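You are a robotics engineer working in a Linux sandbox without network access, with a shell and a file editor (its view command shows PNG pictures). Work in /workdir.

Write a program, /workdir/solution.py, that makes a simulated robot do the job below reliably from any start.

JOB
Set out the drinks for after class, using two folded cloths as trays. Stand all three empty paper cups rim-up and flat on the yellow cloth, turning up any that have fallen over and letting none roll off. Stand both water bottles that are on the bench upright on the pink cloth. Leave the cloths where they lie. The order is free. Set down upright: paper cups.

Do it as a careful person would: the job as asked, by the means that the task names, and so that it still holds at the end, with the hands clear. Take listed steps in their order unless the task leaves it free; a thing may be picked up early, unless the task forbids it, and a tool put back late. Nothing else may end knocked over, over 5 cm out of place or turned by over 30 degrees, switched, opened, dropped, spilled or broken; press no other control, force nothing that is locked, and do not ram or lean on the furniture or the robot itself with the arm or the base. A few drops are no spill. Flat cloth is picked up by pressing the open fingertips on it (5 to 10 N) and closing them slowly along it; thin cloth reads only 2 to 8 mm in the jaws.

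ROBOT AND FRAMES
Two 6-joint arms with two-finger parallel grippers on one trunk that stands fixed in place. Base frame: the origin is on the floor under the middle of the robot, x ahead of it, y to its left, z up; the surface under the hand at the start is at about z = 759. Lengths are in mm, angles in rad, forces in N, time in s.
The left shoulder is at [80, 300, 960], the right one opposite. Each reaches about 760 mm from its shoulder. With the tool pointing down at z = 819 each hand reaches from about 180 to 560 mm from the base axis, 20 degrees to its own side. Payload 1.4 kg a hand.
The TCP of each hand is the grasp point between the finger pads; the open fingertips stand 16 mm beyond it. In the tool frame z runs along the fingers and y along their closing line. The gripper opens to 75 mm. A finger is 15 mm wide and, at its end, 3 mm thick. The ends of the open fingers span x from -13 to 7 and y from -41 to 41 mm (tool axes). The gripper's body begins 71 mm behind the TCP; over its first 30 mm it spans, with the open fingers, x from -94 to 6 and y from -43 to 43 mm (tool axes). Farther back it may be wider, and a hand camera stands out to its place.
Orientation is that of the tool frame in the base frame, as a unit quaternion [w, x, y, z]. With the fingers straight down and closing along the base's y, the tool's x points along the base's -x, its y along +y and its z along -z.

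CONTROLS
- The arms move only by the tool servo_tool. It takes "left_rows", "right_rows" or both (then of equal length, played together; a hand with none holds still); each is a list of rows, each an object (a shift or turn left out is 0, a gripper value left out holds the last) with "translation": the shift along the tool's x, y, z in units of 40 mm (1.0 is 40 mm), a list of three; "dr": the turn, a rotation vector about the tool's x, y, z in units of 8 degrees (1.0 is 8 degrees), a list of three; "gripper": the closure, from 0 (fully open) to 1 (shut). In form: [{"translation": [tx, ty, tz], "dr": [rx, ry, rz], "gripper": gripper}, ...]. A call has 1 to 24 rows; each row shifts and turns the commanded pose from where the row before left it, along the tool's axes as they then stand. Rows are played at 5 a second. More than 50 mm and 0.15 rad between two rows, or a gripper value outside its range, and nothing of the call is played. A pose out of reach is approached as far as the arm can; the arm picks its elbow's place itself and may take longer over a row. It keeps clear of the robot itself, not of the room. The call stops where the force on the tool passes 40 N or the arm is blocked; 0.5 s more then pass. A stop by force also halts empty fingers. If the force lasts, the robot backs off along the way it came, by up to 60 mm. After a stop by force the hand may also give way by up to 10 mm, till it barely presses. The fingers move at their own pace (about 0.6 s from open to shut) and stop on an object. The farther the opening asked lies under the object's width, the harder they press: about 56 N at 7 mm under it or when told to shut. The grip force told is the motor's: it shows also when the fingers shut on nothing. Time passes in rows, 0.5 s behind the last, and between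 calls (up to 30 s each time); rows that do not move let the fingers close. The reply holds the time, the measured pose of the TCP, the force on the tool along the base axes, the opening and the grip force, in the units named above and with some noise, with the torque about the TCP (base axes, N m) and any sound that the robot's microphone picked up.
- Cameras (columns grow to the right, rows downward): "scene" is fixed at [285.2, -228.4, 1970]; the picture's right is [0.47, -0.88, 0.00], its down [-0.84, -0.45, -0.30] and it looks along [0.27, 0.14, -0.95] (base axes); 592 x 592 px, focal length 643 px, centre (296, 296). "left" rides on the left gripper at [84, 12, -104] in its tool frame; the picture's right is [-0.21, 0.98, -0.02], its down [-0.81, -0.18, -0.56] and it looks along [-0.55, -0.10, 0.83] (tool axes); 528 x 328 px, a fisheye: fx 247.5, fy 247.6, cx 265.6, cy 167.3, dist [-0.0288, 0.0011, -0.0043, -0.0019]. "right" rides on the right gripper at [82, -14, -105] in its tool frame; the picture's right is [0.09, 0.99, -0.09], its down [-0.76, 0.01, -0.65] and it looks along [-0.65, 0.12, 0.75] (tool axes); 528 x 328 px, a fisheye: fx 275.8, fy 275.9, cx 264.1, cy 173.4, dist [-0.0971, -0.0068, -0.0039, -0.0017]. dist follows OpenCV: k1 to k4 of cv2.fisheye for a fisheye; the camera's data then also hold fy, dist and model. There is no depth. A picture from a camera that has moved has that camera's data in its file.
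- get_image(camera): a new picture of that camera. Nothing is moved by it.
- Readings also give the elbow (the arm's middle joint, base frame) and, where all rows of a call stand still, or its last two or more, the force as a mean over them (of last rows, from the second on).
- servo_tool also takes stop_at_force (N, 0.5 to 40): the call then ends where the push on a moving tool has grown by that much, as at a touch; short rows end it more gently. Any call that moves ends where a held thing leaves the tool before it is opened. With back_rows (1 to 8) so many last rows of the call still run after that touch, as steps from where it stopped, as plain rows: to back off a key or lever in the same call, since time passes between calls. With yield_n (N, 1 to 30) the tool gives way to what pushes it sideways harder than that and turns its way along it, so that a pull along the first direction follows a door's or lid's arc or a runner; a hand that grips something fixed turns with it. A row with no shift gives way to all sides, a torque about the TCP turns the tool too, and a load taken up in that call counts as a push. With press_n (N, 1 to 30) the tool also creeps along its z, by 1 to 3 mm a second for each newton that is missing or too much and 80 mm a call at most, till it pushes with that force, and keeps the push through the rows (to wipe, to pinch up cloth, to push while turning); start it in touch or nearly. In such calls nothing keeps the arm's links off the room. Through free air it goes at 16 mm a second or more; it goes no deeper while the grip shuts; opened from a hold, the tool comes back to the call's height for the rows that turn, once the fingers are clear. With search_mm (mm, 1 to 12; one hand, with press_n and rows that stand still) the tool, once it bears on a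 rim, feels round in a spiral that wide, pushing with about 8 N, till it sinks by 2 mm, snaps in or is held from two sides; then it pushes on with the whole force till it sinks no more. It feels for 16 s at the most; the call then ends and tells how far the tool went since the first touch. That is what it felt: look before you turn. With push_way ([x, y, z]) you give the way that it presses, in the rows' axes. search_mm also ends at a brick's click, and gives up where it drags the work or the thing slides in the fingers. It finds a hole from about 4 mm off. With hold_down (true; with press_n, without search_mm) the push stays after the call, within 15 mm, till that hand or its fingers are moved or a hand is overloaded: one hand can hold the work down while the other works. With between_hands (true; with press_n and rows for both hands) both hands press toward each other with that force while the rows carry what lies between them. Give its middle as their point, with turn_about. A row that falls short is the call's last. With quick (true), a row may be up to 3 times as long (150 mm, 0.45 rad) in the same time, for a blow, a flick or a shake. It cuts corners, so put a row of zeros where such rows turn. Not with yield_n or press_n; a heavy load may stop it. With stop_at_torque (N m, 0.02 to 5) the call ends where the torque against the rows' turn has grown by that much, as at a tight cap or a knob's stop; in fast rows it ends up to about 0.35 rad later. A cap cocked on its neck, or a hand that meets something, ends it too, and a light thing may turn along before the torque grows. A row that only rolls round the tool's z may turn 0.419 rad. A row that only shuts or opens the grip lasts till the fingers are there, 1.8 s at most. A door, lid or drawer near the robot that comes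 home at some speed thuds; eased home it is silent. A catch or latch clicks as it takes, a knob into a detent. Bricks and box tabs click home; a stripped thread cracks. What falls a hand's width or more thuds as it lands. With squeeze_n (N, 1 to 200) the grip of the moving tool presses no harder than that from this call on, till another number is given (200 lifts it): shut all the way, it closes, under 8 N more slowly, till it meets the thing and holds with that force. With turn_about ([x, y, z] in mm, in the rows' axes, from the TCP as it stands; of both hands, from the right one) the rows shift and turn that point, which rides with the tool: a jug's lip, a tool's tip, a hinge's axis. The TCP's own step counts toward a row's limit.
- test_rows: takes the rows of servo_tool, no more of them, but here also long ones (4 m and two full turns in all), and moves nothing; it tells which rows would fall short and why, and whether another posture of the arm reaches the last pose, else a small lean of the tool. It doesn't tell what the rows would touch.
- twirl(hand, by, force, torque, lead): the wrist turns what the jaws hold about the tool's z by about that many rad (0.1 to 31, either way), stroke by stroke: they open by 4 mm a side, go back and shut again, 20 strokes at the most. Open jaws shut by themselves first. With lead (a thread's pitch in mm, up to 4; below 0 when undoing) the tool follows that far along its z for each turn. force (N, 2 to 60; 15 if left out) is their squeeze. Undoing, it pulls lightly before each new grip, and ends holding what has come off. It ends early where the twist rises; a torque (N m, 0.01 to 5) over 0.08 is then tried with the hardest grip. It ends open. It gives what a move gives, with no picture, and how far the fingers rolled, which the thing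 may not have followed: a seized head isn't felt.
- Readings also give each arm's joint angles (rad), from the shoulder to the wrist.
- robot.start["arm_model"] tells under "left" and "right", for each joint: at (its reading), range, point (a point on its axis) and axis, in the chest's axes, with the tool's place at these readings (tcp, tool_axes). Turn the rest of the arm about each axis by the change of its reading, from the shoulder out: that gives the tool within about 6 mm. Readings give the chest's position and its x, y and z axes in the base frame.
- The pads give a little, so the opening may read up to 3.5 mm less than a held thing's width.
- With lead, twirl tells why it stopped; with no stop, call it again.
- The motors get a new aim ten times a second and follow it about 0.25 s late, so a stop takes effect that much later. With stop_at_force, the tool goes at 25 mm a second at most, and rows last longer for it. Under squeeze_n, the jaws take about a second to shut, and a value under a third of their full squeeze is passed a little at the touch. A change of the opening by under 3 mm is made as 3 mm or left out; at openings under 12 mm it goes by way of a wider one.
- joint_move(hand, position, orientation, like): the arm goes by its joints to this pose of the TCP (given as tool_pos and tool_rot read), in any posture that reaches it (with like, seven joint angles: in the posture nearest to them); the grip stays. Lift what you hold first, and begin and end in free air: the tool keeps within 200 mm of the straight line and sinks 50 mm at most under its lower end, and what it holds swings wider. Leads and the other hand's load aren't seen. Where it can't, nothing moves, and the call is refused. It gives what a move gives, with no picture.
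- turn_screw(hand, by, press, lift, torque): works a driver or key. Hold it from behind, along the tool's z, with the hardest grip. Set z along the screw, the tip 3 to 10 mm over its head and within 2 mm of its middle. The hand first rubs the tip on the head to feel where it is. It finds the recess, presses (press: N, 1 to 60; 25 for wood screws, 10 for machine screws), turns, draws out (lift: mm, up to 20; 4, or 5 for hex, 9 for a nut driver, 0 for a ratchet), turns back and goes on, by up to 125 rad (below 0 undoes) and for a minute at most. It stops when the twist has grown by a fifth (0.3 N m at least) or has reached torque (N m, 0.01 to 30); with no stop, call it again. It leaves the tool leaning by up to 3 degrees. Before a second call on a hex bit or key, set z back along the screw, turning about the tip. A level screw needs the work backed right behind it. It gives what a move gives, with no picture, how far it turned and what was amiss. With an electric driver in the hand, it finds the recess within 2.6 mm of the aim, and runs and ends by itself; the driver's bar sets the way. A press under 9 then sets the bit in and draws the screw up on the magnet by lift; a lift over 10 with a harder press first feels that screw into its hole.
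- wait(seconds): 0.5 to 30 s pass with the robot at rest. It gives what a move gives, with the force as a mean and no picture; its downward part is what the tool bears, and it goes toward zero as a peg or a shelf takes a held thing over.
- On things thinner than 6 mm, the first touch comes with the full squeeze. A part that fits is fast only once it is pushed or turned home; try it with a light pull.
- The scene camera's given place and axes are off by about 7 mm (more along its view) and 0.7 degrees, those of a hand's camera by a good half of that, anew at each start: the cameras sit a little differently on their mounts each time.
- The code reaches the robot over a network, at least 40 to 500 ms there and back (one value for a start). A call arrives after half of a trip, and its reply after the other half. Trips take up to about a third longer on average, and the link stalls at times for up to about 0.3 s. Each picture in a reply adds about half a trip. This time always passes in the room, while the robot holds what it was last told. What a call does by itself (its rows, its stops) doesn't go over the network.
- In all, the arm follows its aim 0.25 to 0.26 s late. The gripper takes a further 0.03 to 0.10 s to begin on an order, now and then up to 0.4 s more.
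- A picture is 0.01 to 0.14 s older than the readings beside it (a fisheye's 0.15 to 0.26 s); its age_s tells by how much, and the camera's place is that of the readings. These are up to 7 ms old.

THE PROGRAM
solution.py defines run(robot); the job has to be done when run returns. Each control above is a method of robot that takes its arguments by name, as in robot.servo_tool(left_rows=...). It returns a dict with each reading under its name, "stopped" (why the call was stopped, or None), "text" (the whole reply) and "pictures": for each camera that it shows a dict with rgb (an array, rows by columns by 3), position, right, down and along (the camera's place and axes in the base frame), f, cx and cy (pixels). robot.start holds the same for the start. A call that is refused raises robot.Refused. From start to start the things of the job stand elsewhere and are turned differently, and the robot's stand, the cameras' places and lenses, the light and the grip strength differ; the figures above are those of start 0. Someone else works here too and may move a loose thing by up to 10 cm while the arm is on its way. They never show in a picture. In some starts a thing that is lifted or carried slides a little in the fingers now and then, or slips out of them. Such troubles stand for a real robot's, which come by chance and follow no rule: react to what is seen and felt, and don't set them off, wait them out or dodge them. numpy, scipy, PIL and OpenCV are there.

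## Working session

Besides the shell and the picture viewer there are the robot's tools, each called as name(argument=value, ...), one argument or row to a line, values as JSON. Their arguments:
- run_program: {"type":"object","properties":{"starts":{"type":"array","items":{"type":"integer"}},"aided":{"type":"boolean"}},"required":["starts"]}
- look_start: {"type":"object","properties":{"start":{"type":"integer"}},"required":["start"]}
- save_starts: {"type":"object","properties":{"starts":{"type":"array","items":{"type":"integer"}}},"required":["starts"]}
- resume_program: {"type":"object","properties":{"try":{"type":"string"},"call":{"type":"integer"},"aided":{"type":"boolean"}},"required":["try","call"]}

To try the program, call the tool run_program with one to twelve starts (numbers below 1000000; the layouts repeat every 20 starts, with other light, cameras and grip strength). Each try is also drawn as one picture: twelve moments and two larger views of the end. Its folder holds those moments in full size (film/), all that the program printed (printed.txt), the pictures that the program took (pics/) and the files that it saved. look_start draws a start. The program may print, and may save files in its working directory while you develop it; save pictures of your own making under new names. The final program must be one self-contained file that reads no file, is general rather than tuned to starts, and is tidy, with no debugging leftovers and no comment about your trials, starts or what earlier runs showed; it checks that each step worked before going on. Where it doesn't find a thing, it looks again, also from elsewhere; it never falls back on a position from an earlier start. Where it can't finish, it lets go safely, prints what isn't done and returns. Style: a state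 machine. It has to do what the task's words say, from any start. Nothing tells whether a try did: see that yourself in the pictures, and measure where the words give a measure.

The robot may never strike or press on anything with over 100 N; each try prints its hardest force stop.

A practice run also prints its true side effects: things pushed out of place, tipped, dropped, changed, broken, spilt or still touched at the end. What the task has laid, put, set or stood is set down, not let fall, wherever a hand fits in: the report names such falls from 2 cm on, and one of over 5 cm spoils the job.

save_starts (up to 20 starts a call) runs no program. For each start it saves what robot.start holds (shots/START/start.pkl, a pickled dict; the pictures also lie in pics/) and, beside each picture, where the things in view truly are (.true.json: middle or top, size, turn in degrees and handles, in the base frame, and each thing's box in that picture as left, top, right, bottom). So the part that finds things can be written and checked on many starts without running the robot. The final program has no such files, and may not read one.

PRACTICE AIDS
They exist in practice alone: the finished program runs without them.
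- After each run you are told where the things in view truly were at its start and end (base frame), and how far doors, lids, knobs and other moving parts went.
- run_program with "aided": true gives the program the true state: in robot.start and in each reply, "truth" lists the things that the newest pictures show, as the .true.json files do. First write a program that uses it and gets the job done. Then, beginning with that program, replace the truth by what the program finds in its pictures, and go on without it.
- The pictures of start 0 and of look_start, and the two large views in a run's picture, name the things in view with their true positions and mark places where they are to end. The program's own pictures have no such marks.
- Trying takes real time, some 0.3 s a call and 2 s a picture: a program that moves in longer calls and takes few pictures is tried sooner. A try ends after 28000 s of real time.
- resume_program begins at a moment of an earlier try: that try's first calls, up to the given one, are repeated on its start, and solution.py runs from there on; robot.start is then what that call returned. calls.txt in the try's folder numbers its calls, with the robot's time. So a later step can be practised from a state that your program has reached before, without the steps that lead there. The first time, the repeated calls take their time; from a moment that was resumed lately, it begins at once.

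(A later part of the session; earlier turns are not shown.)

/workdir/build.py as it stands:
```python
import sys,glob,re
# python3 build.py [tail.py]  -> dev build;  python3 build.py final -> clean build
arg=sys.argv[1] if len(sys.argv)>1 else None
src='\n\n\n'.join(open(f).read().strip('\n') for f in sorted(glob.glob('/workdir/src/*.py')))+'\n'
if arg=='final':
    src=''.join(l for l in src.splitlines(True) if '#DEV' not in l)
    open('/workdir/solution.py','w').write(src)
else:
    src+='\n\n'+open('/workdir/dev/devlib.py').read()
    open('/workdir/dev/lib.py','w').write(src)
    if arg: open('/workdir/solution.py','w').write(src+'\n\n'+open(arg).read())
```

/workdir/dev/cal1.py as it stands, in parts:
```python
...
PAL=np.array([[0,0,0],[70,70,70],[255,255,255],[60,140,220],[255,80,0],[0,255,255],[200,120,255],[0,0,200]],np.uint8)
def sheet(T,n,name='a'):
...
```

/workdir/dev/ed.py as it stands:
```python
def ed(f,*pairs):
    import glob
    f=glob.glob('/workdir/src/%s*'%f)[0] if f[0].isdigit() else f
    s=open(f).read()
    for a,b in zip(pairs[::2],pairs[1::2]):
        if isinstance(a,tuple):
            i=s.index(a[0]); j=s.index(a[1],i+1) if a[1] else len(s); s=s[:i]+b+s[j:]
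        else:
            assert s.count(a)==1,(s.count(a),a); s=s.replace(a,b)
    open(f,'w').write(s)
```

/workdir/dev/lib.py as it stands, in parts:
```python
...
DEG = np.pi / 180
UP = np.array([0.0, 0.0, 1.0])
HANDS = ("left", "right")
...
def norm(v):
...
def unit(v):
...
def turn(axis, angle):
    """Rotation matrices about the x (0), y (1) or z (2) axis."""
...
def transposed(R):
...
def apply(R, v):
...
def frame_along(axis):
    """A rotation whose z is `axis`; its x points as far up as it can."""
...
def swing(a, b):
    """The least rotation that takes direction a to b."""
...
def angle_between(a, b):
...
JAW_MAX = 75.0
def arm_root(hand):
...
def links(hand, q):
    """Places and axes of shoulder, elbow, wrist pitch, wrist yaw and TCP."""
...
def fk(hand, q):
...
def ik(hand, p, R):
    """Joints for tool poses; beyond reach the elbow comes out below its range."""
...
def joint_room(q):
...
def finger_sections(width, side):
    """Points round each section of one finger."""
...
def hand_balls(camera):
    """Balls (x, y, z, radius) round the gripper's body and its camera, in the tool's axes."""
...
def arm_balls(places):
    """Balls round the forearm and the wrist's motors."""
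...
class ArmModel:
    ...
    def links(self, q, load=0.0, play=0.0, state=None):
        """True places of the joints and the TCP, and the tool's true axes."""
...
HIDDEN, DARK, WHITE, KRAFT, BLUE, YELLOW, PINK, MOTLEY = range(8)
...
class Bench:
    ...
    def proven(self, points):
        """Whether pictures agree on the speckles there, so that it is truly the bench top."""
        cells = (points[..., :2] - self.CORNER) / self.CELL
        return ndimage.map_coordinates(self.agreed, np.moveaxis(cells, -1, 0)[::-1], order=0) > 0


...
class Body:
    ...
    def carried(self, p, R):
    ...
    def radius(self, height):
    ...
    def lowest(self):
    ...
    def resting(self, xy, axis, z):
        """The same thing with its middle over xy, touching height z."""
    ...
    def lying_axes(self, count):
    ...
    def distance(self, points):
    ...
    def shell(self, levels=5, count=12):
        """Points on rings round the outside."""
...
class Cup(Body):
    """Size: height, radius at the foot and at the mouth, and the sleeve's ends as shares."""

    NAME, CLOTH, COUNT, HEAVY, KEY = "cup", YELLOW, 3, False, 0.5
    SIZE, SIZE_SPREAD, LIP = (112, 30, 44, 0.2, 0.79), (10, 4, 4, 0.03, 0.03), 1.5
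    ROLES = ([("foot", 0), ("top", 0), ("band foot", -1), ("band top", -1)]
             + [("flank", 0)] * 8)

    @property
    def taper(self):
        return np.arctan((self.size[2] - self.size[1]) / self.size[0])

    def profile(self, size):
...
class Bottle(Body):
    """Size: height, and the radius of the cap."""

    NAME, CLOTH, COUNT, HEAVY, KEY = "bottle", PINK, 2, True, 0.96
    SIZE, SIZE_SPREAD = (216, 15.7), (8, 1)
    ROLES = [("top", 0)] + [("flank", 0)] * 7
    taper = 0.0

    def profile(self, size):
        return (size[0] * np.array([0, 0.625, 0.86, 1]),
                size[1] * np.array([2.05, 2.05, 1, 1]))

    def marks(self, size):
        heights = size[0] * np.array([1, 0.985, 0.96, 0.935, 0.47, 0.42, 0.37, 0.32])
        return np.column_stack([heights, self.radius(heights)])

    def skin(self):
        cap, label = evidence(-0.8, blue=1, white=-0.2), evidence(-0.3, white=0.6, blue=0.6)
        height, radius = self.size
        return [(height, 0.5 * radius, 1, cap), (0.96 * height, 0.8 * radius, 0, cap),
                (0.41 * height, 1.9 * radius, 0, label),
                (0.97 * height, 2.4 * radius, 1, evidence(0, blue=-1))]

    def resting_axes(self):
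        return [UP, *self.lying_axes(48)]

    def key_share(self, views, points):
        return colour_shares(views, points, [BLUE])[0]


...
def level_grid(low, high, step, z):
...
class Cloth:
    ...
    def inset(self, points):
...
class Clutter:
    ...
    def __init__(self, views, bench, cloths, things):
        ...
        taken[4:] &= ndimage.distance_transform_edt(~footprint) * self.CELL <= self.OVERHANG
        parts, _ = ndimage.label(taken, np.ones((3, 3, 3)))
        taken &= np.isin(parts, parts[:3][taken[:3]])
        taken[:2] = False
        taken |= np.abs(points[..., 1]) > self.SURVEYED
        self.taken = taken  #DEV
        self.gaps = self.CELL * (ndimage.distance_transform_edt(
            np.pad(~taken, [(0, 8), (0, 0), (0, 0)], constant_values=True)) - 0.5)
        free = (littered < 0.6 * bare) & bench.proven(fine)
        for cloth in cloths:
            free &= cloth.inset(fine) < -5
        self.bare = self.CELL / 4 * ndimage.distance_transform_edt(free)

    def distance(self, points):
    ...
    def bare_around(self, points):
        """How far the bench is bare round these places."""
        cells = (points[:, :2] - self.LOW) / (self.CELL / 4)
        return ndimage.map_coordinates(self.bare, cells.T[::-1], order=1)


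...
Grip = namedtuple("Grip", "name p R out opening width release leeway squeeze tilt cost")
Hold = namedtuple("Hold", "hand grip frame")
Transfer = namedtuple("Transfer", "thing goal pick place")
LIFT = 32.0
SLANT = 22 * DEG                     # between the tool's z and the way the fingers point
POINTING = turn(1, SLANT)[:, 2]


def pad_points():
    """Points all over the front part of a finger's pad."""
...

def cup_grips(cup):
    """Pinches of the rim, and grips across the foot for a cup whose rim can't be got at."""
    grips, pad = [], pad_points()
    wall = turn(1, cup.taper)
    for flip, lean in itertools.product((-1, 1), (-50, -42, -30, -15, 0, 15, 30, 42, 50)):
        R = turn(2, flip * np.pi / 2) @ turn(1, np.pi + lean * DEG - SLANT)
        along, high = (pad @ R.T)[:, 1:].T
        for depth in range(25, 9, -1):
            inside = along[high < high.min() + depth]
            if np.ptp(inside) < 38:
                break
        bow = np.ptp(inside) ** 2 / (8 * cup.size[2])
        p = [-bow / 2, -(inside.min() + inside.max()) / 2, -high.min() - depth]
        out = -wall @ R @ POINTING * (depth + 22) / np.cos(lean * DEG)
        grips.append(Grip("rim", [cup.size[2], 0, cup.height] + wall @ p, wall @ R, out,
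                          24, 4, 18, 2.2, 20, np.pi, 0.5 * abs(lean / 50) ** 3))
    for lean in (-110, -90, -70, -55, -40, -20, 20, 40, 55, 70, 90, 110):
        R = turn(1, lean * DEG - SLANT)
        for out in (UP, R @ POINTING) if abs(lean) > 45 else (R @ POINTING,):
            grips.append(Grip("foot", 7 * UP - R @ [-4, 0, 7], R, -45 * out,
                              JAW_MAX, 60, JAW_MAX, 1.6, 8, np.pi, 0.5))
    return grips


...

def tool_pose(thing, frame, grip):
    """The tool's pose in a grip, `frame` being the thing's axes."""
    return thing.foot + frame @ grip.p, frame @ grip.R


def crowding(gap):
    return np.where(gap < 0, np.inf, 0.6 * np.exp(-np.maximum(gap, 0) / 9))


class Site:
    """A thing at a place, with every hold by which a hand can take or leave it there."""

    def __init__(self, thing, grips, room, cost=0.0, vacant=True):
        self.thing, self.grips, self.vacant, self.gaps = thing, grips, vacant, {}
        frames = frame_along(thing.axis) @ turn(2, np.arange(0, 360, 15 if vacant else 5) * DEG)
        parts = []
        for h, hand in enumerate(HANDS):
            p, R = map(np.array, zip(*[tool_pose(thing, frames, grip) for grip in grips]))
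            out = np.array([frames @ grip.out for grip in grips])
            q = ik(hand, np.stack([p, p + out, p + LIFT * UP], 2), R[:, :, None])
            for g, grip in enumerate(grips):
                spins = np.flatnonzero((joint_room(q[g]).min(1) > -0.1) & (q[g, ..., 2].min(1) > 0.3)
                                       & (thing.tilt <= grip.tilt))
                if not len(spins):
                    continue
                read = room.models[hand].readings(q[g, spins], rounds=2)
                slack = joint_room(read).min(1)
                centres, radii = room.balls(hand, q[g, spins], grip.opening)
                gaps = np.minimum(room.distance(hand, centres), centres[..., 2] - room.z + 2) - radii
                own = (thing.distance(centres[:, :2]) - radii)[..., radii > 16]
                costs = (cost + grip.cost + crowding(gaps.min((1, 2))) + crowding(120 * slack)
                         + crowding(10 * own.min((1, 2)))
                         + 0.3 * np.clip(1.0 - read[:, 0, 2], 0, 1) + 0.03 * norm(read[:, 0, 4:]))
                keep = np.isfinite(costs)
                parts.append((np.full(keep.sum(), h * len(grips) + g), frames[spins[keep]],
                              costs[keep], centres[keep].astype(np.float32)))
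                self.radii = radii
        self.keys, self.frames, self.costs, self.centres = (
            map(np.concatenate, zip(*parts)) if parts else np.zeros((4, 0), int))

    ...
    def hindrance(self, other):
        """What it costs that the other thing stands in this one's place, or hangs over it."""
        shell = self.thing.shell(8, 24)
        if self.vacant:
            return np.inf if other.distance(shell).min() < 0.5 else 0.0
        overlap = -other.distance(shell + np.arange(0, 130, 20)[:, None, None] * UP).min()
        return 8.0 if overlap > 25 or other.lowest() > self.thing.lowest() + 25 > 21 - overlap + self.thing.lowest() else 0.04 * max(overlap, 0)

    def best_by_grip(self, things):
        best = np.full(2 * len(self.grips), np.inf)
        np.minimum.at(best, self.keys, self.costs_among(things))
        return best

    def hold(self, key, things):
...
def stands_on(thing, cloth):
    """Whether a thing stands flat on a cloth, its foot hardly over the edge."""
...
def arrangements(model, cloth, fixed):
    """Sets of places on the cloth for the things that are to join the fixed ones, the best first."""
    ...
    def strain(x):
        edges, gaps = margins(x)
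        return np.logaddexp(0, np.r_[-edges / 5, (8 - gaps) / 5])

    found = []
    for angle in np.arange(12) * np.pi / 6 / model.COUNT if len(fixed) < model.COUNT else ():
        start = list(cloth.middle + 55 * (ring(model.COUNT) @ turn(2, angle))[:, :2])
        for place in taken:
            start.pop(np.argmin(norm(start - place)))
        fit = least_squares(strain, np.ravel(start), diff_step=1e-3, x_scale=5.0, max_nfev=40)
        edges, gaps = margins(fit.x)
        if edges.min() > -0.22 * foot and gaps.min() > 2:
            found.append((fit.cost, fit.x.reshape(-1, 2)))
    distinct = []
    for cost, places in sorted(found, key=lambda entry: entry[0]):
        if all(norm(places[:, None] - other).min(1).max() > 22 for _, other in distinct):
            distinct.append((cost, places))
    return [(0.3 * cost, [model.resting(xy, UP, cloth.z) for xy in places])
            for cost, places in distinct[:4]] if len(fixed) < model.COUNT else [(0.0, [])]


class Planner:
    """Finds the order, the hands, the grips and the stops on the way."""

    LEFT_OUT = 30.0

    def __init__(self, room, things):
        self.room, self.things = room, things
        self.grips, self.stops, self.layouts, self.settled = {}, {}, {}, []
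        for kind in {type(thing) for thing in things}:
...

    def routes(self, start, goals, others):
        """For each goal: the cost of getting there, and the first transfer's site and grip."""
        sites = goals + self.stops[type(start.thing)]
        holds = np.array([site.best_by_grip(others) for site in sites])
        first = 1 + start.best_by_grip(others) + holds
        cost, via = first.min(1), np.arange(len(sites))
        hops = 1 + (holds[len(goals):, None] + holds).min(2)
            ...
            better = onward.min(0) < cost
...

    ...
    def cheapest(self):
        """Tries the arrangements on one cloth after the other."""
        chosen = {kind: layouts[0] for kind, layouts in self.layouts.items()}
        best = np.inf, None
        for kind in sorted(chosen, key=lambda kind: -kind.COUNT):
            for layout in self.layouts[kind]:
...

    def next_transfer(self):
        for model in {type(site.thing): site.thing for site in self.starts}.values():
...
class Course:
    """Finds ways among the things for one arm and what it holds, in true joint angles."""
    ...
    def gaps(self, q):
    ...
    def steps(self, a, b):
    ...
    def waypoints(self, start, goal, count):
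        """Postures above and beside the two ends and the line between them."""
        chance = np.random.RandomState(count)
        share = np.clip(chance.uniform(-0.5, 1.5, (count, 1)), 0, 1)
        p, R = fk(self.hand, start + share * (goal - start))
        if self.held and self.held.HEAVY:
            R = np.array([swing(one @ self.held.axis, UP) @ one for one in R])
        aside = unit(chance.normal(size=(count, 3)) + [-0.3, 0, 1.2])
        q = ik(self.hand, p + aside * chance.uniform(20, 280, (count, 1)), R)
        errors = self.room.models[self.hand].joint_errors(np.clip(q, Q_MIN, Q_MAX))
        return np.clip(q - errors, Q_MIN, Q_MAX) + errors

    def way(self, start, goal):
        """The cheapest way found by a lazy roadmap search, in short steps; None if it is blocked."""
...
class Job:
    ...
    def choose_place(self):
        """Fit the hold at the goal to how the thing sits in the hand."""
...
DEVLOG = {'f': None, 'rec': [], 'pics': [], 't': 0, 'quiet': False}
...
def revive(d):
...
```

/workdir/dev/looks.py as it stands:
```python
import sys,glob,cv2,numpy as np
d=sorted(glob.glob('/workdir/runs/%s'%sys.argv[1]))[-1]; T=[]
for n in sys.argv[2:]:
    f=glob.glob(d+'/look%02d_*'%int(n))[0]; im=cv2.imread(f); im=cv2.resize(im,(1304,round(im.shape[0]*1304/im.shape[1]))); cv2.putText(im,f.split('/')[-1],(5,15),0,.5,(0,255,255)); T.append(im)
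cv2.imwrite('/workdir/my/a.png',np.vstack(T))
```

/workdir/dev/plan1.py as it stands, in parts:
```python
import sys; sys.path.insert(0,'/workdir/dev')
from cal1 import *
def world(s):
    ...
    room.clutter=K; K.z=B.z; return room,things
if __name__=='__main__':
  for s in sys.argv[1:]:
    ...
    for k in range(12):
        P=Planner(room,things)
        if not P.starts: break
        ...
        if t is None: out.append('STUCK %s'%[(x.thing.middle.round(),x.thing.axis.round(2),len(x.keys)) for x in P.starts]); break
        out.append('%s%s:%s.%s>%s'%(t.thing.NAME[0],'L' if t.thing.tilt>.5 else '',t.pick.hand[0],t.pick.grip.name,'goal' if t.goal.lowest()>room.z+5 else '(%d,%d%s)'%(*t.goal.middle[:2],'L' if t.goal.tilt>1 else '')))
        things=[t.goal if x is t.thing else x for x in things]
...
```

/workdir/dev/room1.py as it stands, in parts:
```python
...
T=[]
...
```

View /workdir/my/a.png

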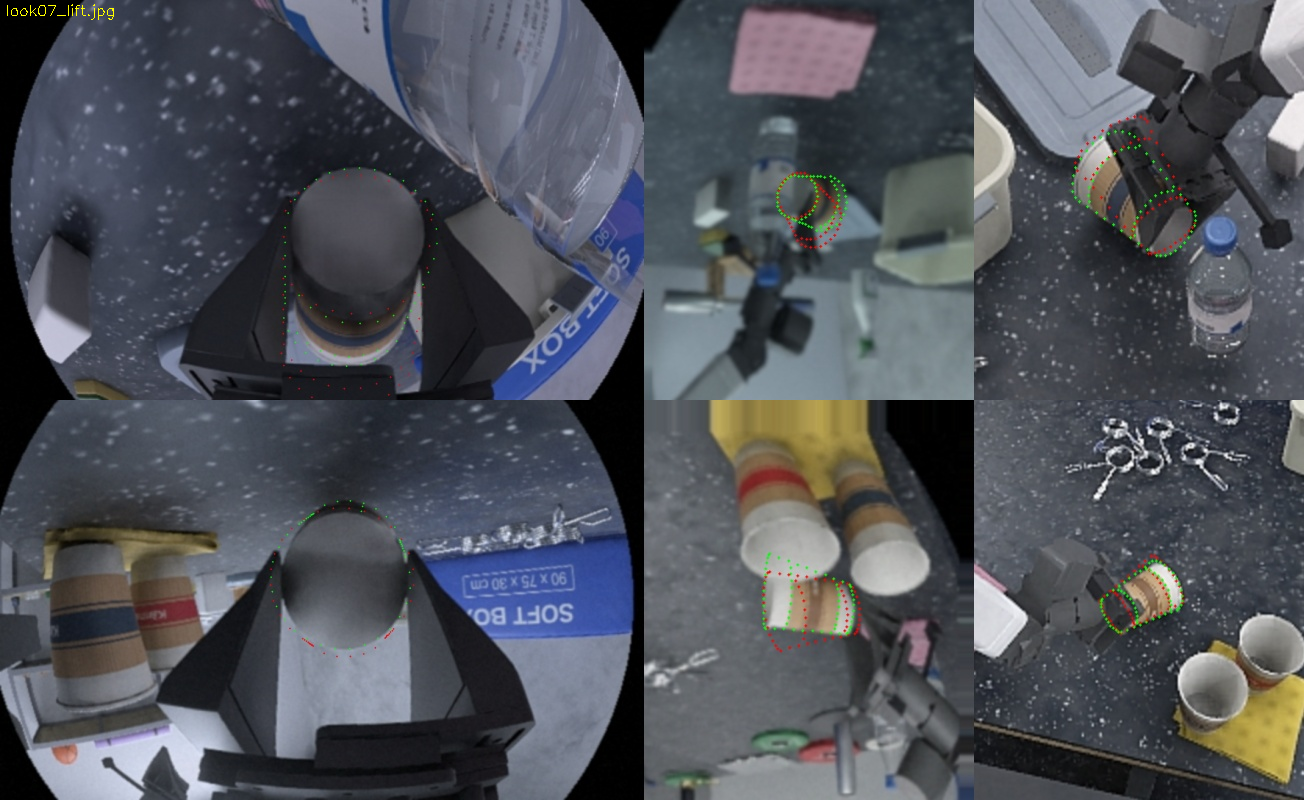

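```bash
cd /workdir && cat > dev/map1.py <<'E'
import sys; sys.path.insert(0,'/workdir/dev')
from plan1 import *
def draw(room,things,extra=(),name=''):
    P=level_grid((200,-560),(960,560),2.,room.z); K=room.clutter
    b=K.bare_around(P.reshape(-1,3)).reshape(P.shape[:2]); im=np.zeros(P.shape,np.uint8); im[b>0]=(60,90,60); im[b>52]=(60,130,60); im[b>92]=(60,180,60)
    for c in room.cloths.values(): im[c.inset(P)>0]=PAL[c.colour]
    for h in (25,60,100,150): im[K.distance(P+h*UP)<0]=(0,0,90+h)
    for t,col in [(t,(255,255,255)) for t in things]+[(t,(255,160,0)) for t in extra]:
        cv2.polylines(im,[cv2.convexHull(((t.shell(6,24)[:,:2]-[200,-560])/2).astype(np.int32))],True,col,1)
    im=np.ascontiguousarray(im.transpose(1,0,2)[::-1,::-1]); cv2.putText(im,str(name),(5,15),0,.5,(255,255,255)); return im
if __name__=='__main__':
    sheet([draw(*world(s),name=s) for s in sys.argv[1:]],2)
E
python3 dev/map1.py 014-2_a 014-2_z 014-8_a 014-8_z 9 38
```

```text
(no output)
```

View /workdir/my/a.png

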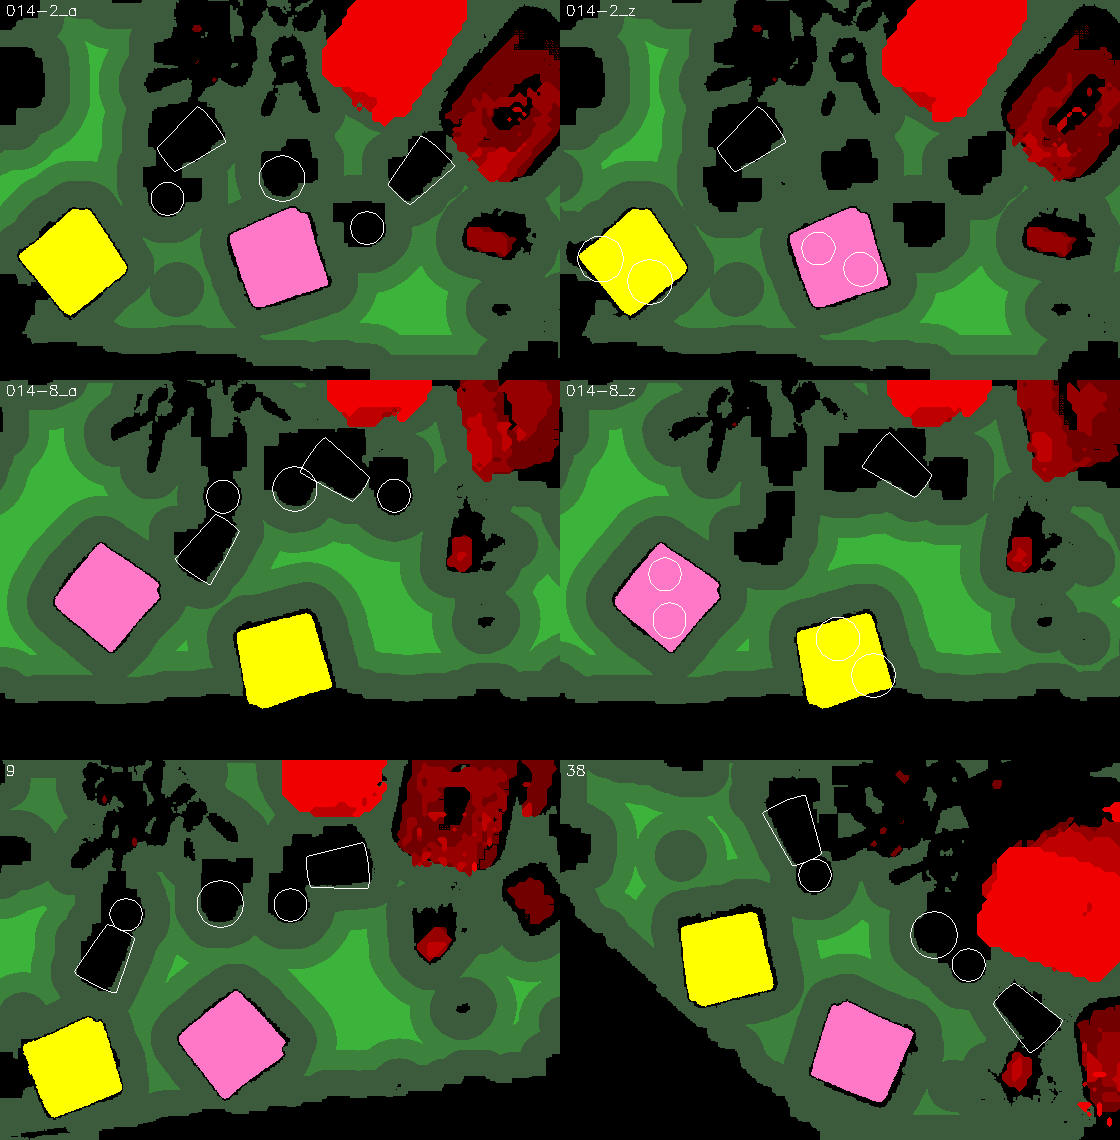

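```bash
cd /workdir && cat > dev/far1.py <<'E'
import sys; sys.path.insert(0,'/workdir/dev')
from plan1 import *
cup=Cup(UP,UP,Cup.SIZE); Z=760; TIP=np.array([-1,0,16.])
def foot(short,askews=(0,),leans=range(20,131,10)):
    G=[]
    for lean in [*leans,*[-l for l in leans]]:
        for a in askews:
            R=turn(0,a*DEG)@turn(1,lean*DEG-SLANT)
            tip=np.array([9*np.sin(lean*DEG),0,7+9*np.cos(lean*DEG)]) if short is None else np.array([-short*np.sign(lean),0,11])
            G.append((tip+UP*30*np.tan(abs(a)*DEG)-R@TIP,R,75))
    return G
sets=dict(rim=[(g.p,g.R,24) for g in cup_grips(cup) if g.name=='rim'],foot=foot(None),tip0=foot(0),tip7=foot(7),tip12=foot(12),ask=foot(7,(-15,0,15)))
hb=hand_balls(np.array([84,12,-104.]))
print('   ',*['%4d'%h for h in range(0,181,15)])
for name,G in sets.items():
    gp=np.array([g[0] for g in G]); gR=np.array([g[1] for g in G]); F=np.vstack([np.vstack(finger_sections(G[0][2],s)) for s in(-1,1)]); row=[]
    for h in range(0,181,15):
        ax=turn(2,h*DEG)@cup.lying_axes(1)[0]; fr=frame_along(ax)@turn(2,np.arange(72)*5*DEG); R=(fr[:,None]@gR).reshape(-1,3,3); off=apply(fr[:,None],gp).reshape(-1,3); best=0
        t=cup.resting([0,300],ax,Z); p=t.foot+off
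        ok=((p[:,None]+F@transposed(R))[...,2].min(1)>Z+2)&(((p[:,None]+hb[:,:3]@transposed(R))[...,2]-hb[:,3]).min(1)>Z+5); p,R=p[ok],R[ok]
        for r in range(850,550,-4):
            q=ik('left',p+[60+r,0,0],R); k=joint_room(q)>.03
            if k.any():
                c,rad=arm_balls(links('left',q[k])[0])
                if ((c[...,2]-rad).min(1)>Z+8).any(): best=r; break
        row.append(best)
    print('%-5s'%name,*['%4d'%r for r in row])
for m,a in (((816,89),(.92,.39)),((743,-114),(.12,-.98)),((783,-119),(.61,.78))):
    for h in HANDS:
        d=m-arm_root(h)[:2]; print(m,h,norm(d).round(),round(angle_between(d,a)/DEG))
E
python3 dev/far1.py
```

```text
       0   15   30   45   60   75   90  105  120  135  150  165  180
rim      0    0    0  558  618  674  722  766  790  810  814  814  806
foot   738  754  754  738  710  674  666  662  662  674  678  674  662
tip0   770  762  778  774  754  730  710  706  698  710  706  694  670
tip7   774  774  790  794  782  762  746  738  726  726  718  698  670
tip12  774  786  794  802  794  778  762  750  742  734  722  702  670
ask    798  794  794  794  782  770  758  750  750  738  730  706  674
(816, 89) left 785.0 39
(816, 89) right 850.0 4
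(743, -114) left 799.0 52
(743, -114) right 708.0 98
(783, -119) left 836.0 82
(783, -119) right 745.0 38
```

```bash
cd /workdir && grep -v "locate" runs/014_start11/log.txt | grep -A24 "TRANSFER cup left rim \[ *644" | cut -c1-190; python3 dev/looks.py 014_start11 22; grep -h " way " runs/014*/log.txt | awk '{print int($NF)}' | sort -n | uniq -c | head -22 | tr '\n' ' '
```

```text
[469] TRANSFER cup left rim [ 644.64 -109.23  806.75] [-0.  0.  1.] -> [479.48 475.36 817.74] [0. 0. 1.] z in thing [-0.06 -0.9  -0.43]
[469] == reach
[469]    way 5 2 1231.78 [148.    20.35] 11.72
[481]    again cup [ 0.86 -0.2  -0.28] 0.33 tilt 0.36 low 0.18 share 0.8 0.8 like 0.93
[481]       vs truth [0.5  1.56 0.46] tilt 0 [751.0, 861.0] [645.0, -111.0, 806.0]
[481]       look 21
[481] == grasp
[487]    glide [2.1 2.8 3.3] [0.7 1.5 1.1] rot [-0.   0.2  0.2] q [-0.53  1.03  1.04 -0.08 -0.05 -0.18]
[490]    glide [1.9 2.7 1.3] [-0.5 -0.9 -0.1] rot [ 0.1  0.1 -0.1] q [-0.54  1.18  0.85 -0.04 -0.05 -0.18]
[493] closed 5.3 [ 0.11 -0.91  0.96]
[493] == lift
[496]    glide [-1.3  0.2 -2.7] rot [ 0.3  0.3 -0. ] q [-0.54  1.14  0.79  0.07 -0.05 -0.18]
[496]    again cup [ 1.7  -0.94 -0.48] 0.77 tilt 1.2 low 28.38 share 0.9 0.9 like 1.0
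[496]       vs truth [0.8  2.42 0.11] tilt 1 [779.0, 891.0] [645.0, -112.0, 835.0]
[496]       look 22
[496] == carry
[496]    place cost 0.32
[496]    way 329 4 49136.37 [39.22 18.41] -8.77
[496]    way 967 3 88650.56 [38.68 18.41] -10.03
[496] == recover
[496]    again cup [ 0.02 -0.15  0.04] 0.07 tilt 1.13 low 28.43 share 0.9 0.9 like 1.0
[496]       vs truth [0.88 2.37 0.13] tilt 1 [779.0, 891.0] [645.0, -112.0, 835.0]
[496]       look 23
[496] == carry
[496]    place cost 0.32
      1 -29       6 -11       9 -10      15 -8       1 -5       2 -1       1 0       2 1       2 3       1 4       1 5       4 6       2 7       6 8       1 9       6 10       7 11       7 12      13 13      18 14      17 15      14 16 
```

View /workdir/my/a.png

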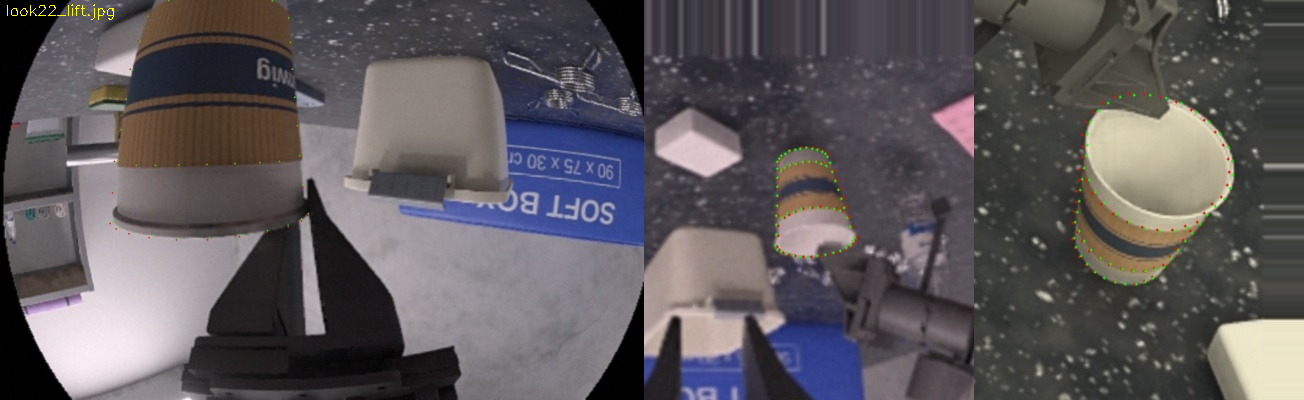

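```bash
cd /workdir && grep " way " runs/014*/log.txt | awk '$NF<5' | grep -v start11 | cut -c6-100; cat > dev/way2.py <<'E'
import sys; sys.path.insert(0,'/workdir/dev')
from map1 import *
J=revive('/workdir/runs/014_start11'); room=J['room']; room.clutter.z=room.z
e=[e for e in J['pics'] if e[0]==22][0]; _,_,thing,seen,things,views,_,(p,R)=e
held=seen.carried(-R.T@p,R.T); goal=seen.resting([479.5,475.4],UP,room.cloths[YELLOW].z)
job=object.__new__(Job); job.room=room; job.things=things; job.held=held; job.arm=type('A',(),dict(hand='left'))
g=cup_grips(seen)[0]; job.transfer=Transfer(thing,goal,Hold('left',g,None),None); job.choose_place()
_,grip,frame=job.transfer.place; P,RR=tool_pose(goal,frame,grip); q0,q1=ik('left',p,R),ik('left',P+LIFT*UP,RR); print(q0,q1)
pickle.dump((room,things,held,q0,q1),open('/workdir/worlds/way11.pkl','wb'))
C=Course(room,'left',things,5,held); C.way(q0,q1)
for name,(a,b) in dict(start=(p,R),goal=(P+LIFT*UP,RR)).items():
    for d in ([0,0,1],[-.4,.25,1]):
        q=ik('left',a+np.arange(0,300,25)[:,None]*d,b); print(name,C.gaps(q).round(),joint_room(q))
N=C.waypoints(q0,q1,300); print(np.sort([C.gaps(C.steps(q0,n)).min() for n in N])[::-15].round(),np.sort([C.gaps(C.steps(q1,n)).min() for n in N])[::-15].round()); print(np.sort(fk('left',N)[0][:,2])[::-15].round())
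sheet([draw(room,things,[goal,seen])],1)
E
python3 dev/way2.py
```

```text
014_start10/log.txt:[163]    way 159 2 7562.14 [-1.31 32.  ] -1.31
014_start12/log.txt:[462]    way 25 2 1310.13 [ 3.6  24.88] 3.6
014_start2/log.txt:[169]    way 262 3 2975.1 [35.96 32.  ] 0.9
014_start2/log.txt:[282]    way 120 3 202606.75 [-29.03  21.53] -29.03
014_start4/log.txt:[275]    way 155 3 3097.21 [ 1.3  32.54] 1.3
014_start5/log.txt:[423]    way 155 2 17459.73 [-5.34  5.28] -5.34
014_start5/log.txt:[446]    way 153 2 7111.55 [-1.83  5.28] -1.83
014_start5/log.txt:[463]    way 7 2 806.3 [ 3.11 29.71] 3.11
014_start8/log.txt:[389]    way 159 4 2289.4 [ 4.22 18.36] 4.22
[0]    place cost 0.52
[-0.54  1.19  0.72  0.13 -0.04 -0.11] [ 0.65  0.28  2.23 -0.44 -0.5   0.12]
[0]    way 329 4 47019.16 [38.94 18.44] -7.42
[0]    way 971 3 91541.35 [34.35 18.44] -12.31
start [28. 39. 40. 47. 43. 40. 36. 32. 28. 23. 19. 22.] [ 0.26  0.18  0.05 -0.22 -0.22 -0.22 -0.22 -0.22 -0.22 -0.22 -0.22 -0.22]
start [28. 30. 19. 26. 32. 25. 32. 38. 44. 37. 41. 45.] [0.26 0.36 0.44 0.49 0.52 0.53 0.52 0.5  0.46 0.4  0.3  0.17]
goal [ 18.  22.  24.  28.  33.  50.  72.  95. 119. 133. 133. 133.] [0.67 0.71 0.76 0.82 0.89 0.95 0.95 0.95 0.95 0.95 0.9  0.79]
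goal [18. 24. 29. 35. 44. 63. 87. 86. 80. 73. 67. 61.] [0.67 0.69 0.73 0.78 0.84 0.81 0.78 0.75 0.72 0.69 0.66 0.59]
[ 40.  34.  31.  25.  18.  10.  -7. -15. -22. -26. -28. -29. -29. -30. -30. -31. -31. -32. -34. -42.] [ 26.  23.  21.  18.  10.   2.  -3. -13. -17. -22. -27. -29. -30. -30. -31. -33. -35. -36. -37. -40.]
[1176. 1096. 1068. 1052. 1036. 1020. 1011. 1003.  994.  981.  973.  963.  952.  944.  934.  927.  920.  910.  885.  846.]
```

View /workdir/my/a.png

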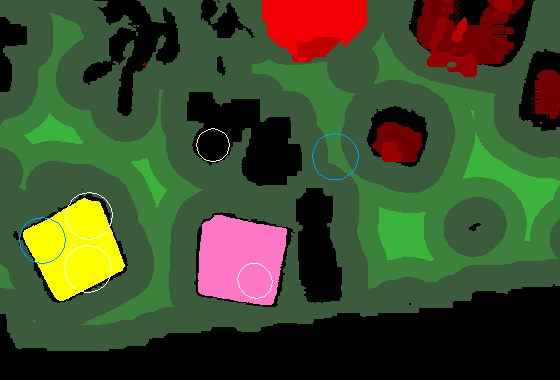

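```bash
cd /workdir && cat > /tmp/e3.py <<'E'
import sys; sys.path.insert(0,'/workdir/dev')
from ed import ed
ed('70',
('def cup_grips(cup):','def tool_pose('),
'''def rim_grips(cup):
    """Pinches of the rim, one finger inside the cup."""
    grips, pad = [], pad_points()
    wall = turn(1, cup.taper)
    for flip, lean in itertools.product((-1, 1), (-50, -42, -30, -15, 0, 15, 30, 42, 50)):
        R = turn(2, flip * np.pi / 2) @ turn(1, np.pi + lean * DEG - SLANT)
        along, high = (pad @ R.T)[:, 1:].T
        for depth in range(25, 9, -1):
            inside = along[high < high.min() + depth]
            if np.ptp(inside) < 38:
                break
        bow = np.ptp(inside) ** 2 / (8 * cup.size[2])
        p = [-bow / 2, -(inside.min() + inside.max()) / 2, -high.min() - depth]
        out = -wall @ R @ POINTING * (depth + 22) / np.cos(lean * DEG)
        grips.append(Grip("rim", [cup.size[2], 0, cup.height] + wall @ p, wall @ R, out,
                          24, 4, 18, 2.2, 20, np.pi, 0.5 * abs(lean / 50) ** 3))
    return grips


def foot_grips(cup):
    """Grips across the foot of a fallen cup. The last ones, for a far cup, barely span it."""
    grips, leans = [], np.outer([70, 90, 110, 55, 40, 20, 80, 100, 30], [1, -1]).ravel() * DEG
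    for (depth, cost), lean in itertools.product(((9, 0.5), (1, 1.2), (-6, 2.4), (-11, 4)), leans):
        R = turn(1, lean - SLANT)
        tip = ([depth * np.sin(lean), 0, 7 + depth * np.cos(lean)] if depth > 5
               else [depth * np.sign(lean), 0, 11])
        grips.append(Grip("foot", tip - R @ FINGERTIP, R, -45 * R @ POINTING,
                          JAW_MAX, 2 * cup.radii[0], JAW_MAX, 1.6, 8, np.pi, cost))
    return grips


def cap_grips(bottle):
    """Grips of the cap of a bottle that stands."""
    grips = []
    for lean in (-15, 0, 15, 30, 45, 60, 72):
        R = turn(1, np.pi - lean * DEG)
        grips.append(Grip("cap", 0.965 * bottle.height * UP + R @ [8, 0, 2], R,
                          45 * unit(0.6 * UP - R[:, 2]), 56, 2 * bottle.size[1], 56, 2.5, 200, 0.5,
                          0.5 * abs((lean - 20) / 50) ** 3))
    return grips


def body_grips(bottle):
    """Grips round a fallen bottle."""
    grips = []
    for lean in (50, 65, 80, 100, -80, -100, 115, 130, 150, 30, -30, -50, -65, -115, -130, -150):
        R = turn(1, np.pi - lean * DEG)
        grips.append(Grip("body", 0.5 * bottle.height * UP + R @ [6, 0, -2], R, -60 * R @ POINTING,
                          JAW_MAX, 2 * bottle.radii[0], JAW_MAX, 2.0, 25, np.pi, 1.0))
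    return grips


# For each kind of thing: its usual grips, and the spare ones for when it has fallen.
GRIPS = {Cup: (rim_grips, foot_grips), Bottle: (cap_grips, body_grips)}


''',
'POINTING = turn(1, SLANT)[:, 2]\n','POINTING = turn(1, SLANT)[:, 2]\nFINGERTIP = np.array([-1.0, 0.0, 16.0])\n',
'''def crowding(gap):''','''def raised(hand, p, R):
    """The TCP's place after a lift; a stretched arm has to come back a little for it."""
    back = unit((arm_root(hand) - p) * [1, 1, 0])
    elbow = ik(hand, p + LIFT * UP, R)[..., 2:3]
    return p + LIFT * UP + back * np.interp(elbow, [0.25, 0.7], [12, 0])


def crowding(gap):''',
'np.stack([p, p + out, p + LIFT * UP], 2)','np.stack([p, p + out, raised(hand, p, R)], 2)',
('''        return 8.0 if overlap > 25 or''','''    def best_by_grip'''),
'''        propped = other.lowest() > self.thing.lowest() + 25
        return 8.0 if overlap > (-4 if propped else 25) else 0.04 * max(overlap, 0)

''',
'''(8 - gaps) / 5])''','''(model.APART - gaps) / 5])''',
'''gaps.min() > 2:''','''gaps.min() > model.APART / 2 - 2:''',
('class Planner:','''    def routes(self'''),
'''def stop_places(room, things, model, axes, count):
    """Poses on the bare bench between the arms in which a thing may be left on its way."""
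    spots = level_grid((320, -300), (700, 310), 15.0, room.z).reshape(-1, 3)
    places = []
    for axis in axes:
        body = model.resting(np.zeros(2), axis, 0)
        lying = abs(axis[2]) < 0.9
        heights = np.linspace(0.1, 0.85, 4) * body.height
        along = spots[:, None] + body.foot + heights[:, None] * axis
        need = body.radius(heights) + (15 if lying else 10)
        bare = (room.clutter.bare_around(along) - need).min(1)
        free = np.min([np.full(len(spots), 30)]
                      + [(thing.distance(along) - need).min(1) for thing in things], 0)
        merit = np.minimum(bare, 20) + free - 0.25 * norm(spots[:, :2] - [470, 0])
        merit[bare < 0] = -np.inf
        for _ in range(count):
            if np.isfinite(merit.max()):
                spot = spots[np.argmax(merit)]
                merit[norm(spots - spot) < (110 if lying else 65)] = -np.inf
                places.append(model.resting(spot[:2], axis, room.z))
    return places


class Planner:
    """Finds the order, the hands, the grips and the stops on the way.

    A thorough one also lays fallen things down elsewhere to get a better hold of them.
    After failures, the grips' costs are shuffled so that others get their turn.
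    """

    LEFT_OUT = 30.0

    def __init__(self, room, things, thorough, failures):
        self.room, self.things = room, things
        self.stops, self.layouts, self.settled, self.starts = {}, {}, [], []
        chance = np.random.RandomState(failures)
        for kind in GRIPS:
            alike = [thing for thing in things if type(thing) is kind]
            fixed, layouts = self.settle(alike, room.cloths[kind.CLOTH])
            self.settled += fixed
            if len(fixed) == len(alike):
                continue
            model = alike[0]
            grips, places = GRIPS[kind][0](model), stop_places(room, things, model, [UP], 9)
            fallen = [thing for thing in alike if thing.tilt > 0.5]
            if thorough and fallen:
                grips += self.spare_grips(fallen)
                places += stop_places(room, things, model, model.lying_axes(12), 6)
            grips = [grip._replace(cost=grip.cost + chance.uniform(0, min(0.4 * failures, 2)))
                     for grip in grips]
            self.stops[kind] = [Site(place, grips, room) for place in places]
            self.layouts[kind] = [(cost, [Site(slot, grips, room) for slot in slots])
                                  for cost, slots in layouts]
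            self.starts += [Site(thing, grips, room, vacant=False)
                            for thing in alike if thing not in fixed]

    @staticmethod
    def settle(alike, cloth):
        """The things that may stay on the cloth, and the arrangements for the rest."""
        standing = [thing for thing in alike if stands_on(thing, cloth)]
        for count in range(len(standing), -1, -1) if alike else ():
            for fixed in itertools.combinations(standing, count):
                layouts = arrangements(alike[0], cloth, fixed)
                if layouts:
                    return fixed, layouts
        return (), [(0.0, [])]

    def spare_grips(self, fallen):
        """The firmest of the spare grips, and those that suit the fallen things best."""
        grips, chosen = GRIPS[type(fallen[0])][1](fallen[0]), set(range(6))
        for thing in fallen:
            site = Site(thing, grips, self.room, vacant=False)
            for among in ([], [other for other in self.things if other is not thing]):
                costs = site.best_by_grip(among)
                chosen |= {key % len(grips) for key in np.argsort(costs)[:6] if costs[key] < np.inf}
        return [grips[k] for k in sorted(chosen)]

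''',
('''    def next_transfer(self):''',None),
'''
def next_transfer(room, things, failures):
    """The first transfer of the best plan, or None if nothing more can be done."""
    for thorough in (False, True):
        cost, step = Planner(room, things, thorough, failures).cheapest()
        if cost < Planner.LEFT_OUT:
            break
    DEVLOG['cost'] = cost  #DEV
    if step is None:
        return None
    start, site, key, others = step
    return Transfer(start.thing, site.thing, start.hold(key, others), site.hold(key, others))
''',
'''        best = np.inf, None
        for kind in sorted(chosen, key=lambda kind: -kind.COUNT):''','''        best = (np.inf if chosen else 0.0), None
        for kind in self.layouts:''',
'def __init__(self, thing, grips, room, cost=0.0, vacant=True):','def __init__(self, thing, grips, room, vacant=True):',
'costs = (cost + grip.cost +','costs = (grip.cost +')
ed('50','''    NAME, CLOTH, COUNT, HEAVY, KEY = "cup", YELLOW, 3, False, 0.5
''','''    NAME, CLOTH, COUNT, APART, HEAVY, KEY = "cup", YELLOW, 3, 8.0, False, 0.5
''','''    NAME, CLOTH, COUNT, HEAVY, KEY = "bottle", PINK, 2, True, 0.96
''','''    NAME, CLOTH, COUNT, APART, HEAVY, KEY = "bottle", PINK, 2, 22.0, True, 0.96
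''')
ed('60',
'''        free = (littered < 0.6 * bare) & bench.proven(fine)
''','''        free = ~ndimage.binary_opening(littered > 0.6 * bare, np.ones((3, 3))) & bench.proven(fine)
''',
'''        cells = (points[:, :2] - self.LOW) / (self.CELL / 4)
        return ndimage.map_coordinates(self.bare, cells.T[::-1], order=1)''',
'''        cells = (points[..., :2] - self.LOW) / (self.CELL / 4)
        return ndimage.map_coordinates(self.bare, np.moveaxis(cells, -1, 0)[::-1], order=1)''')
ed('40','''        return ndimage.map_coordinates(self.agreed, np.moveaxis''','''        return ndimage.map_coordinates(ndimage.binary_fill_holes(self.agreed), np.moveaxis''')
ed('75',
('''        chance = np.random.RandomState(count)''','''        errors = self.room'''),
'''        chance = np.random.RandomState(count)
        share = np.clip(chance.uniform(-0.5, 1.5, (count, 1)), 0, 1)
        p, R = fk(self.hand, start + share * (goal - start))
        if self.held and self.held.HEAVY and (R[0] @ self.held.axis)[2] > 0.7:
            R = np.array([swing(one @ self.held.axis, UP) @ one for one in R])
        far = chance.uniform(20, 400, (count, 1))
        back = unit((arm_root(self.hand) - p) * [1, 1, 0])
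        aside = unit(chance.normal(size=(count, 3)) + (UP + 0.3 * back) * (1 + far / 120))
        q = ik(self.hand, p + aside * far, R)
''')
ed('dev/plan1.py',('''        P=Planner(room,things)''','''        out.append('%s%s'''),
'''        left=[x for x in things if not stands_on(x,room.cloths[x.CLOTH])]
        if not left: break
        t=next_transfer(room,things,0)
        if k==0: c0=DEVLOG['cost']; t1=time.time()-t0
        if t is None: out.append('STUCK %s'%[(x.middle.round(),x.axis.round(2)) for x in left]); break
''',"t.pick.grip.name,'goal'","t.pick.grip.name+('%.1f'%t.pick.grip.cost if t.pick.grip.name=='foot' else ''),'goal'")
E
python3 /tmp/e3.py; python3 build.py; python3 dev/mkworld.py '014*'; cat dev/room1.py | head -30
```

```text
import sys; sys.path.insert(0,'/workdir/dev')
from cal1 import *
T=[]
for s in map(int,sys.argv[2:]):
    d=[x for x in runs() if x.endswith('start%d'%s)][0]
    M,B,V,truth=ready(d); bo,cu=pickle.load(open(d+'/det.pkl','rb')); t0=time.time()
    B.draw([v for v in V if v.camera in HANDS])
    C={c:Cloth.find(c,V,B.z) for c in (YELLOW,PINK)}; t1=time.time()
    K=Clutter(V,B,C.values(),bo+cu); print(s,'%.1f %.1f'%(t1-t0,time.time()-t1),[(c.middle.round(1),round(c.z-B.z,1),round(c.area)) for c in C.values()])
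    pickle.dump((M,B,C,K,bo+cu),open(d+'/world.pkl','wb'))
    G=level_grid(K.LOW,K.HIGH,2.5,B.z); ims=[];ws=[]
    for v in V:
        uv=v.project(G); w=v.at(v.clear,uv)*(v.f[0]/norm(G-v.p)*(v.p[2]-G[...,2])/norm(G-v.p))**10
        ims.append(cv2.remap(v.rgb,uv.astype(np.float32),None,cv2.INTER_LINEAR)*w[...,None]); ws.append(w)
    im=(sum(ims)/(sum(ws)[...,None]+1e-30)).astype(np.uint8)[...,::-1].copy()
    H=(K.taken*np.arange(len(K.taken))[:,None,None]).max(0); H=cv2.resize(H.astype(np.uint8),None,fx=4,fy=4,interpolation=0)
    col=cv2.applyColorMap(H*10,cv2.COLORMAP_JET); im[H>0]=(0.4*im+0.6*col)[H>0]
    im[K.bare>0]=np.clip(im[K.bare>0]+np.array([0,45,0]),0,255)
    for b in bo+cu: cv2.polylines(im,[cv2.convexHull(((b.shell()[:,:2]-K.LOW)/2.5).astype(np.int32))],True,(255,255,255))
    T.append(im.transpose(1,0,2)[::-1,::-1])
sheet(T,2,sys.argv[1])
```

```bash
cd /workdir && sed -i 's/,round(c.area))/)/' dev/room1.py && python3 dev/room1.py b 0 1 9 13 16 17 19 38 >/dev/null; export OMP_NUM_THREADS=1 OPENBLAS_NUM_THREADS=1; (python3 dev/plan1.py 014-{2,3,4,5,6,7,8}_a 014-2_z 014-8_z 0 1 > /tmp/p1.txt 2>&1 &  python3 dev/plan1.py 014-{10,11,12,14,15}_a 9 13 16 17 19 38 > /tmp/p2.txt 2>&1; wait); cat /tmp/p1.txt /tmp/p2.txt
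```

```text
014-2_a 10.8 8.4s 35.0s c:l.rim>goal b:l.cap>goal cL:l.foot0.5>(380,180L) cL:l.rim>goal b:r.cap>goal cL:r.foot0.5>(605,60L) cL:l.rim>goal
014-3_a 10.0 10.1s 25.5s b:l.cap>goal cL:l.foot0.5>(590,150L) b:r.cap>(590,-15) b:l.cap>goal cL:r.rim>goal c:r.rim>goal cL:r.rim>goal
014-4_a 10.6 11.4s 40.5s cL:l.rim>goal b:l.cap>goal b:r.cap>(515,105) b:l.cap>goal c:r.rim>goal cL:r.foot0.5>(560,60L) cL:l.rim>goal
014-5_a 9.3 9.4s 47.3s b:l.cap>goal b:r.cap>(470,0) b:l.cap>goal c:r.rim>goal c:r.rim>goal cL:l.foot0.5>(395,75L) cL:r.rim>goal
014-6_a 7.3 2.4s 6.6s cL:l.rim>goal b:r.cap>goal b:l.cap>goal c:l.rim>goal c:l.rim>goal
014-7_a 8.8 2.5s 9.4s b:r.cap>(500,60) c:r.rim>goal b:l.cap>goal b:l.cap>goal c:r.rim>goal cL:r.rim>goal
014-8_a 11.5 12.4s 43.7s cL:l.rim>goal b:l.cap>goal b:r.cap>(545,75) b:l.cap>goal c:r.rim>goal cL:r.foot0.5>(575,-75L) cL:l.rim>goal
014-2_z 3.9 5.0s 5.5s cL:l.foot0.5>(395,180L) cL:l.rim>goal
014-8_z 4.3 5.0s 5.6s cL:r.foot0.5>(590,0L) cL:l.rim>goal
0 9.4 12.1s 39.5s b:r.cap>(320,15) b:l.cap>goal cL:r.foot0.5>(320,-135L) cL:l.rim>goal b:l.cap>goal c:r.rim>goal c:r.rim>goal
1 7.2 2.3s 5.2s cL:l.rim>goal c:l.rim>goal cL:l.rim>goal b:r.cap>goal b:l.cap>goal
014-10_a 8.6 2.0s 5.5s b:l.cap>goal cL:r.rim>goal cL:l.rim>goal c:l.rim>goal b:r.cap>(590,90) b:l.cap>goal
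014-11_a 8.3 1.8s 5.9s b:l.cap>goal cL:l.rim>goal c:l.rim>goal b:r.cap>goal cL:r.rim>(590,30) c:l.rim>goal
014-12_a 11.6 8.4s 43.9s c:l.rim>goal b:r.cap>(545,-15) b:l.cap>goal cL:r.foot0.5>(515,-150L) cL:l.rim>goal b:l.cap>goal cL:l.foot0.5>(560,0L) cL:r.rim>goal
014-14_a 7.7 2.2s 7.2s b:l.cap>goal c:l.rim>goal c:r.rim>goal b:r.cap>(350,-60) b:l.cap>goal c:r.rim>goal
014-15_a 10.0 10.2s 41.0s cL:l.rim>goal b:l.cap>goal b:r.cap>(500,0) b:l.cap>goal c:r.rim>goal cL:r.foot0.5>(500,120L) cL:l.rim>goal
9 13.0 10.5s 31.1s cL:l.rim>goal c:l.rim>goal b:r.cap>goal cL:r.foot2.4>(605,-135L) cL:l.rim>goal b:l.cap>goal
13 8.0 2.1s 8.8s b:l.cap>goal b:r.cap>(590,75) b:l.cap>goal cL:l.rim>goal c:l.rim>goal c:l.rim>goal
16 9.6 11.8s 41.9s c:r.rim>goal cL:l.rim>goal b:l.cap>goal b:r.cap>(425,75) b:l.cap>goal cL:r.foot0.5>(590,-225L) cL:r.rim>goal
17 7.3 2.6s 5.8s c:l.rim>goal cL:l.rim>goal cL:l.rim>goal b:l.cap>goal b:r.cap>(545,30) b:l.cap>goal
19 9.5 2.5s 8.6s b:l.cap>goal cL:r.rim>goal b:r.cap>(470,75) b:l.cap>goal cL:l.rim>goal c:r.rim>goal
38 17.5 8.9s 42.4s b:r.cap>goal b:l.cap>goal c:r.rim>(545,30) c:l.rim>goal cL:r.foot0.5>(440,120L) cL:l.rim>goal cL:l.foot2.4>(560,0L) cL:r.rim>goal
```

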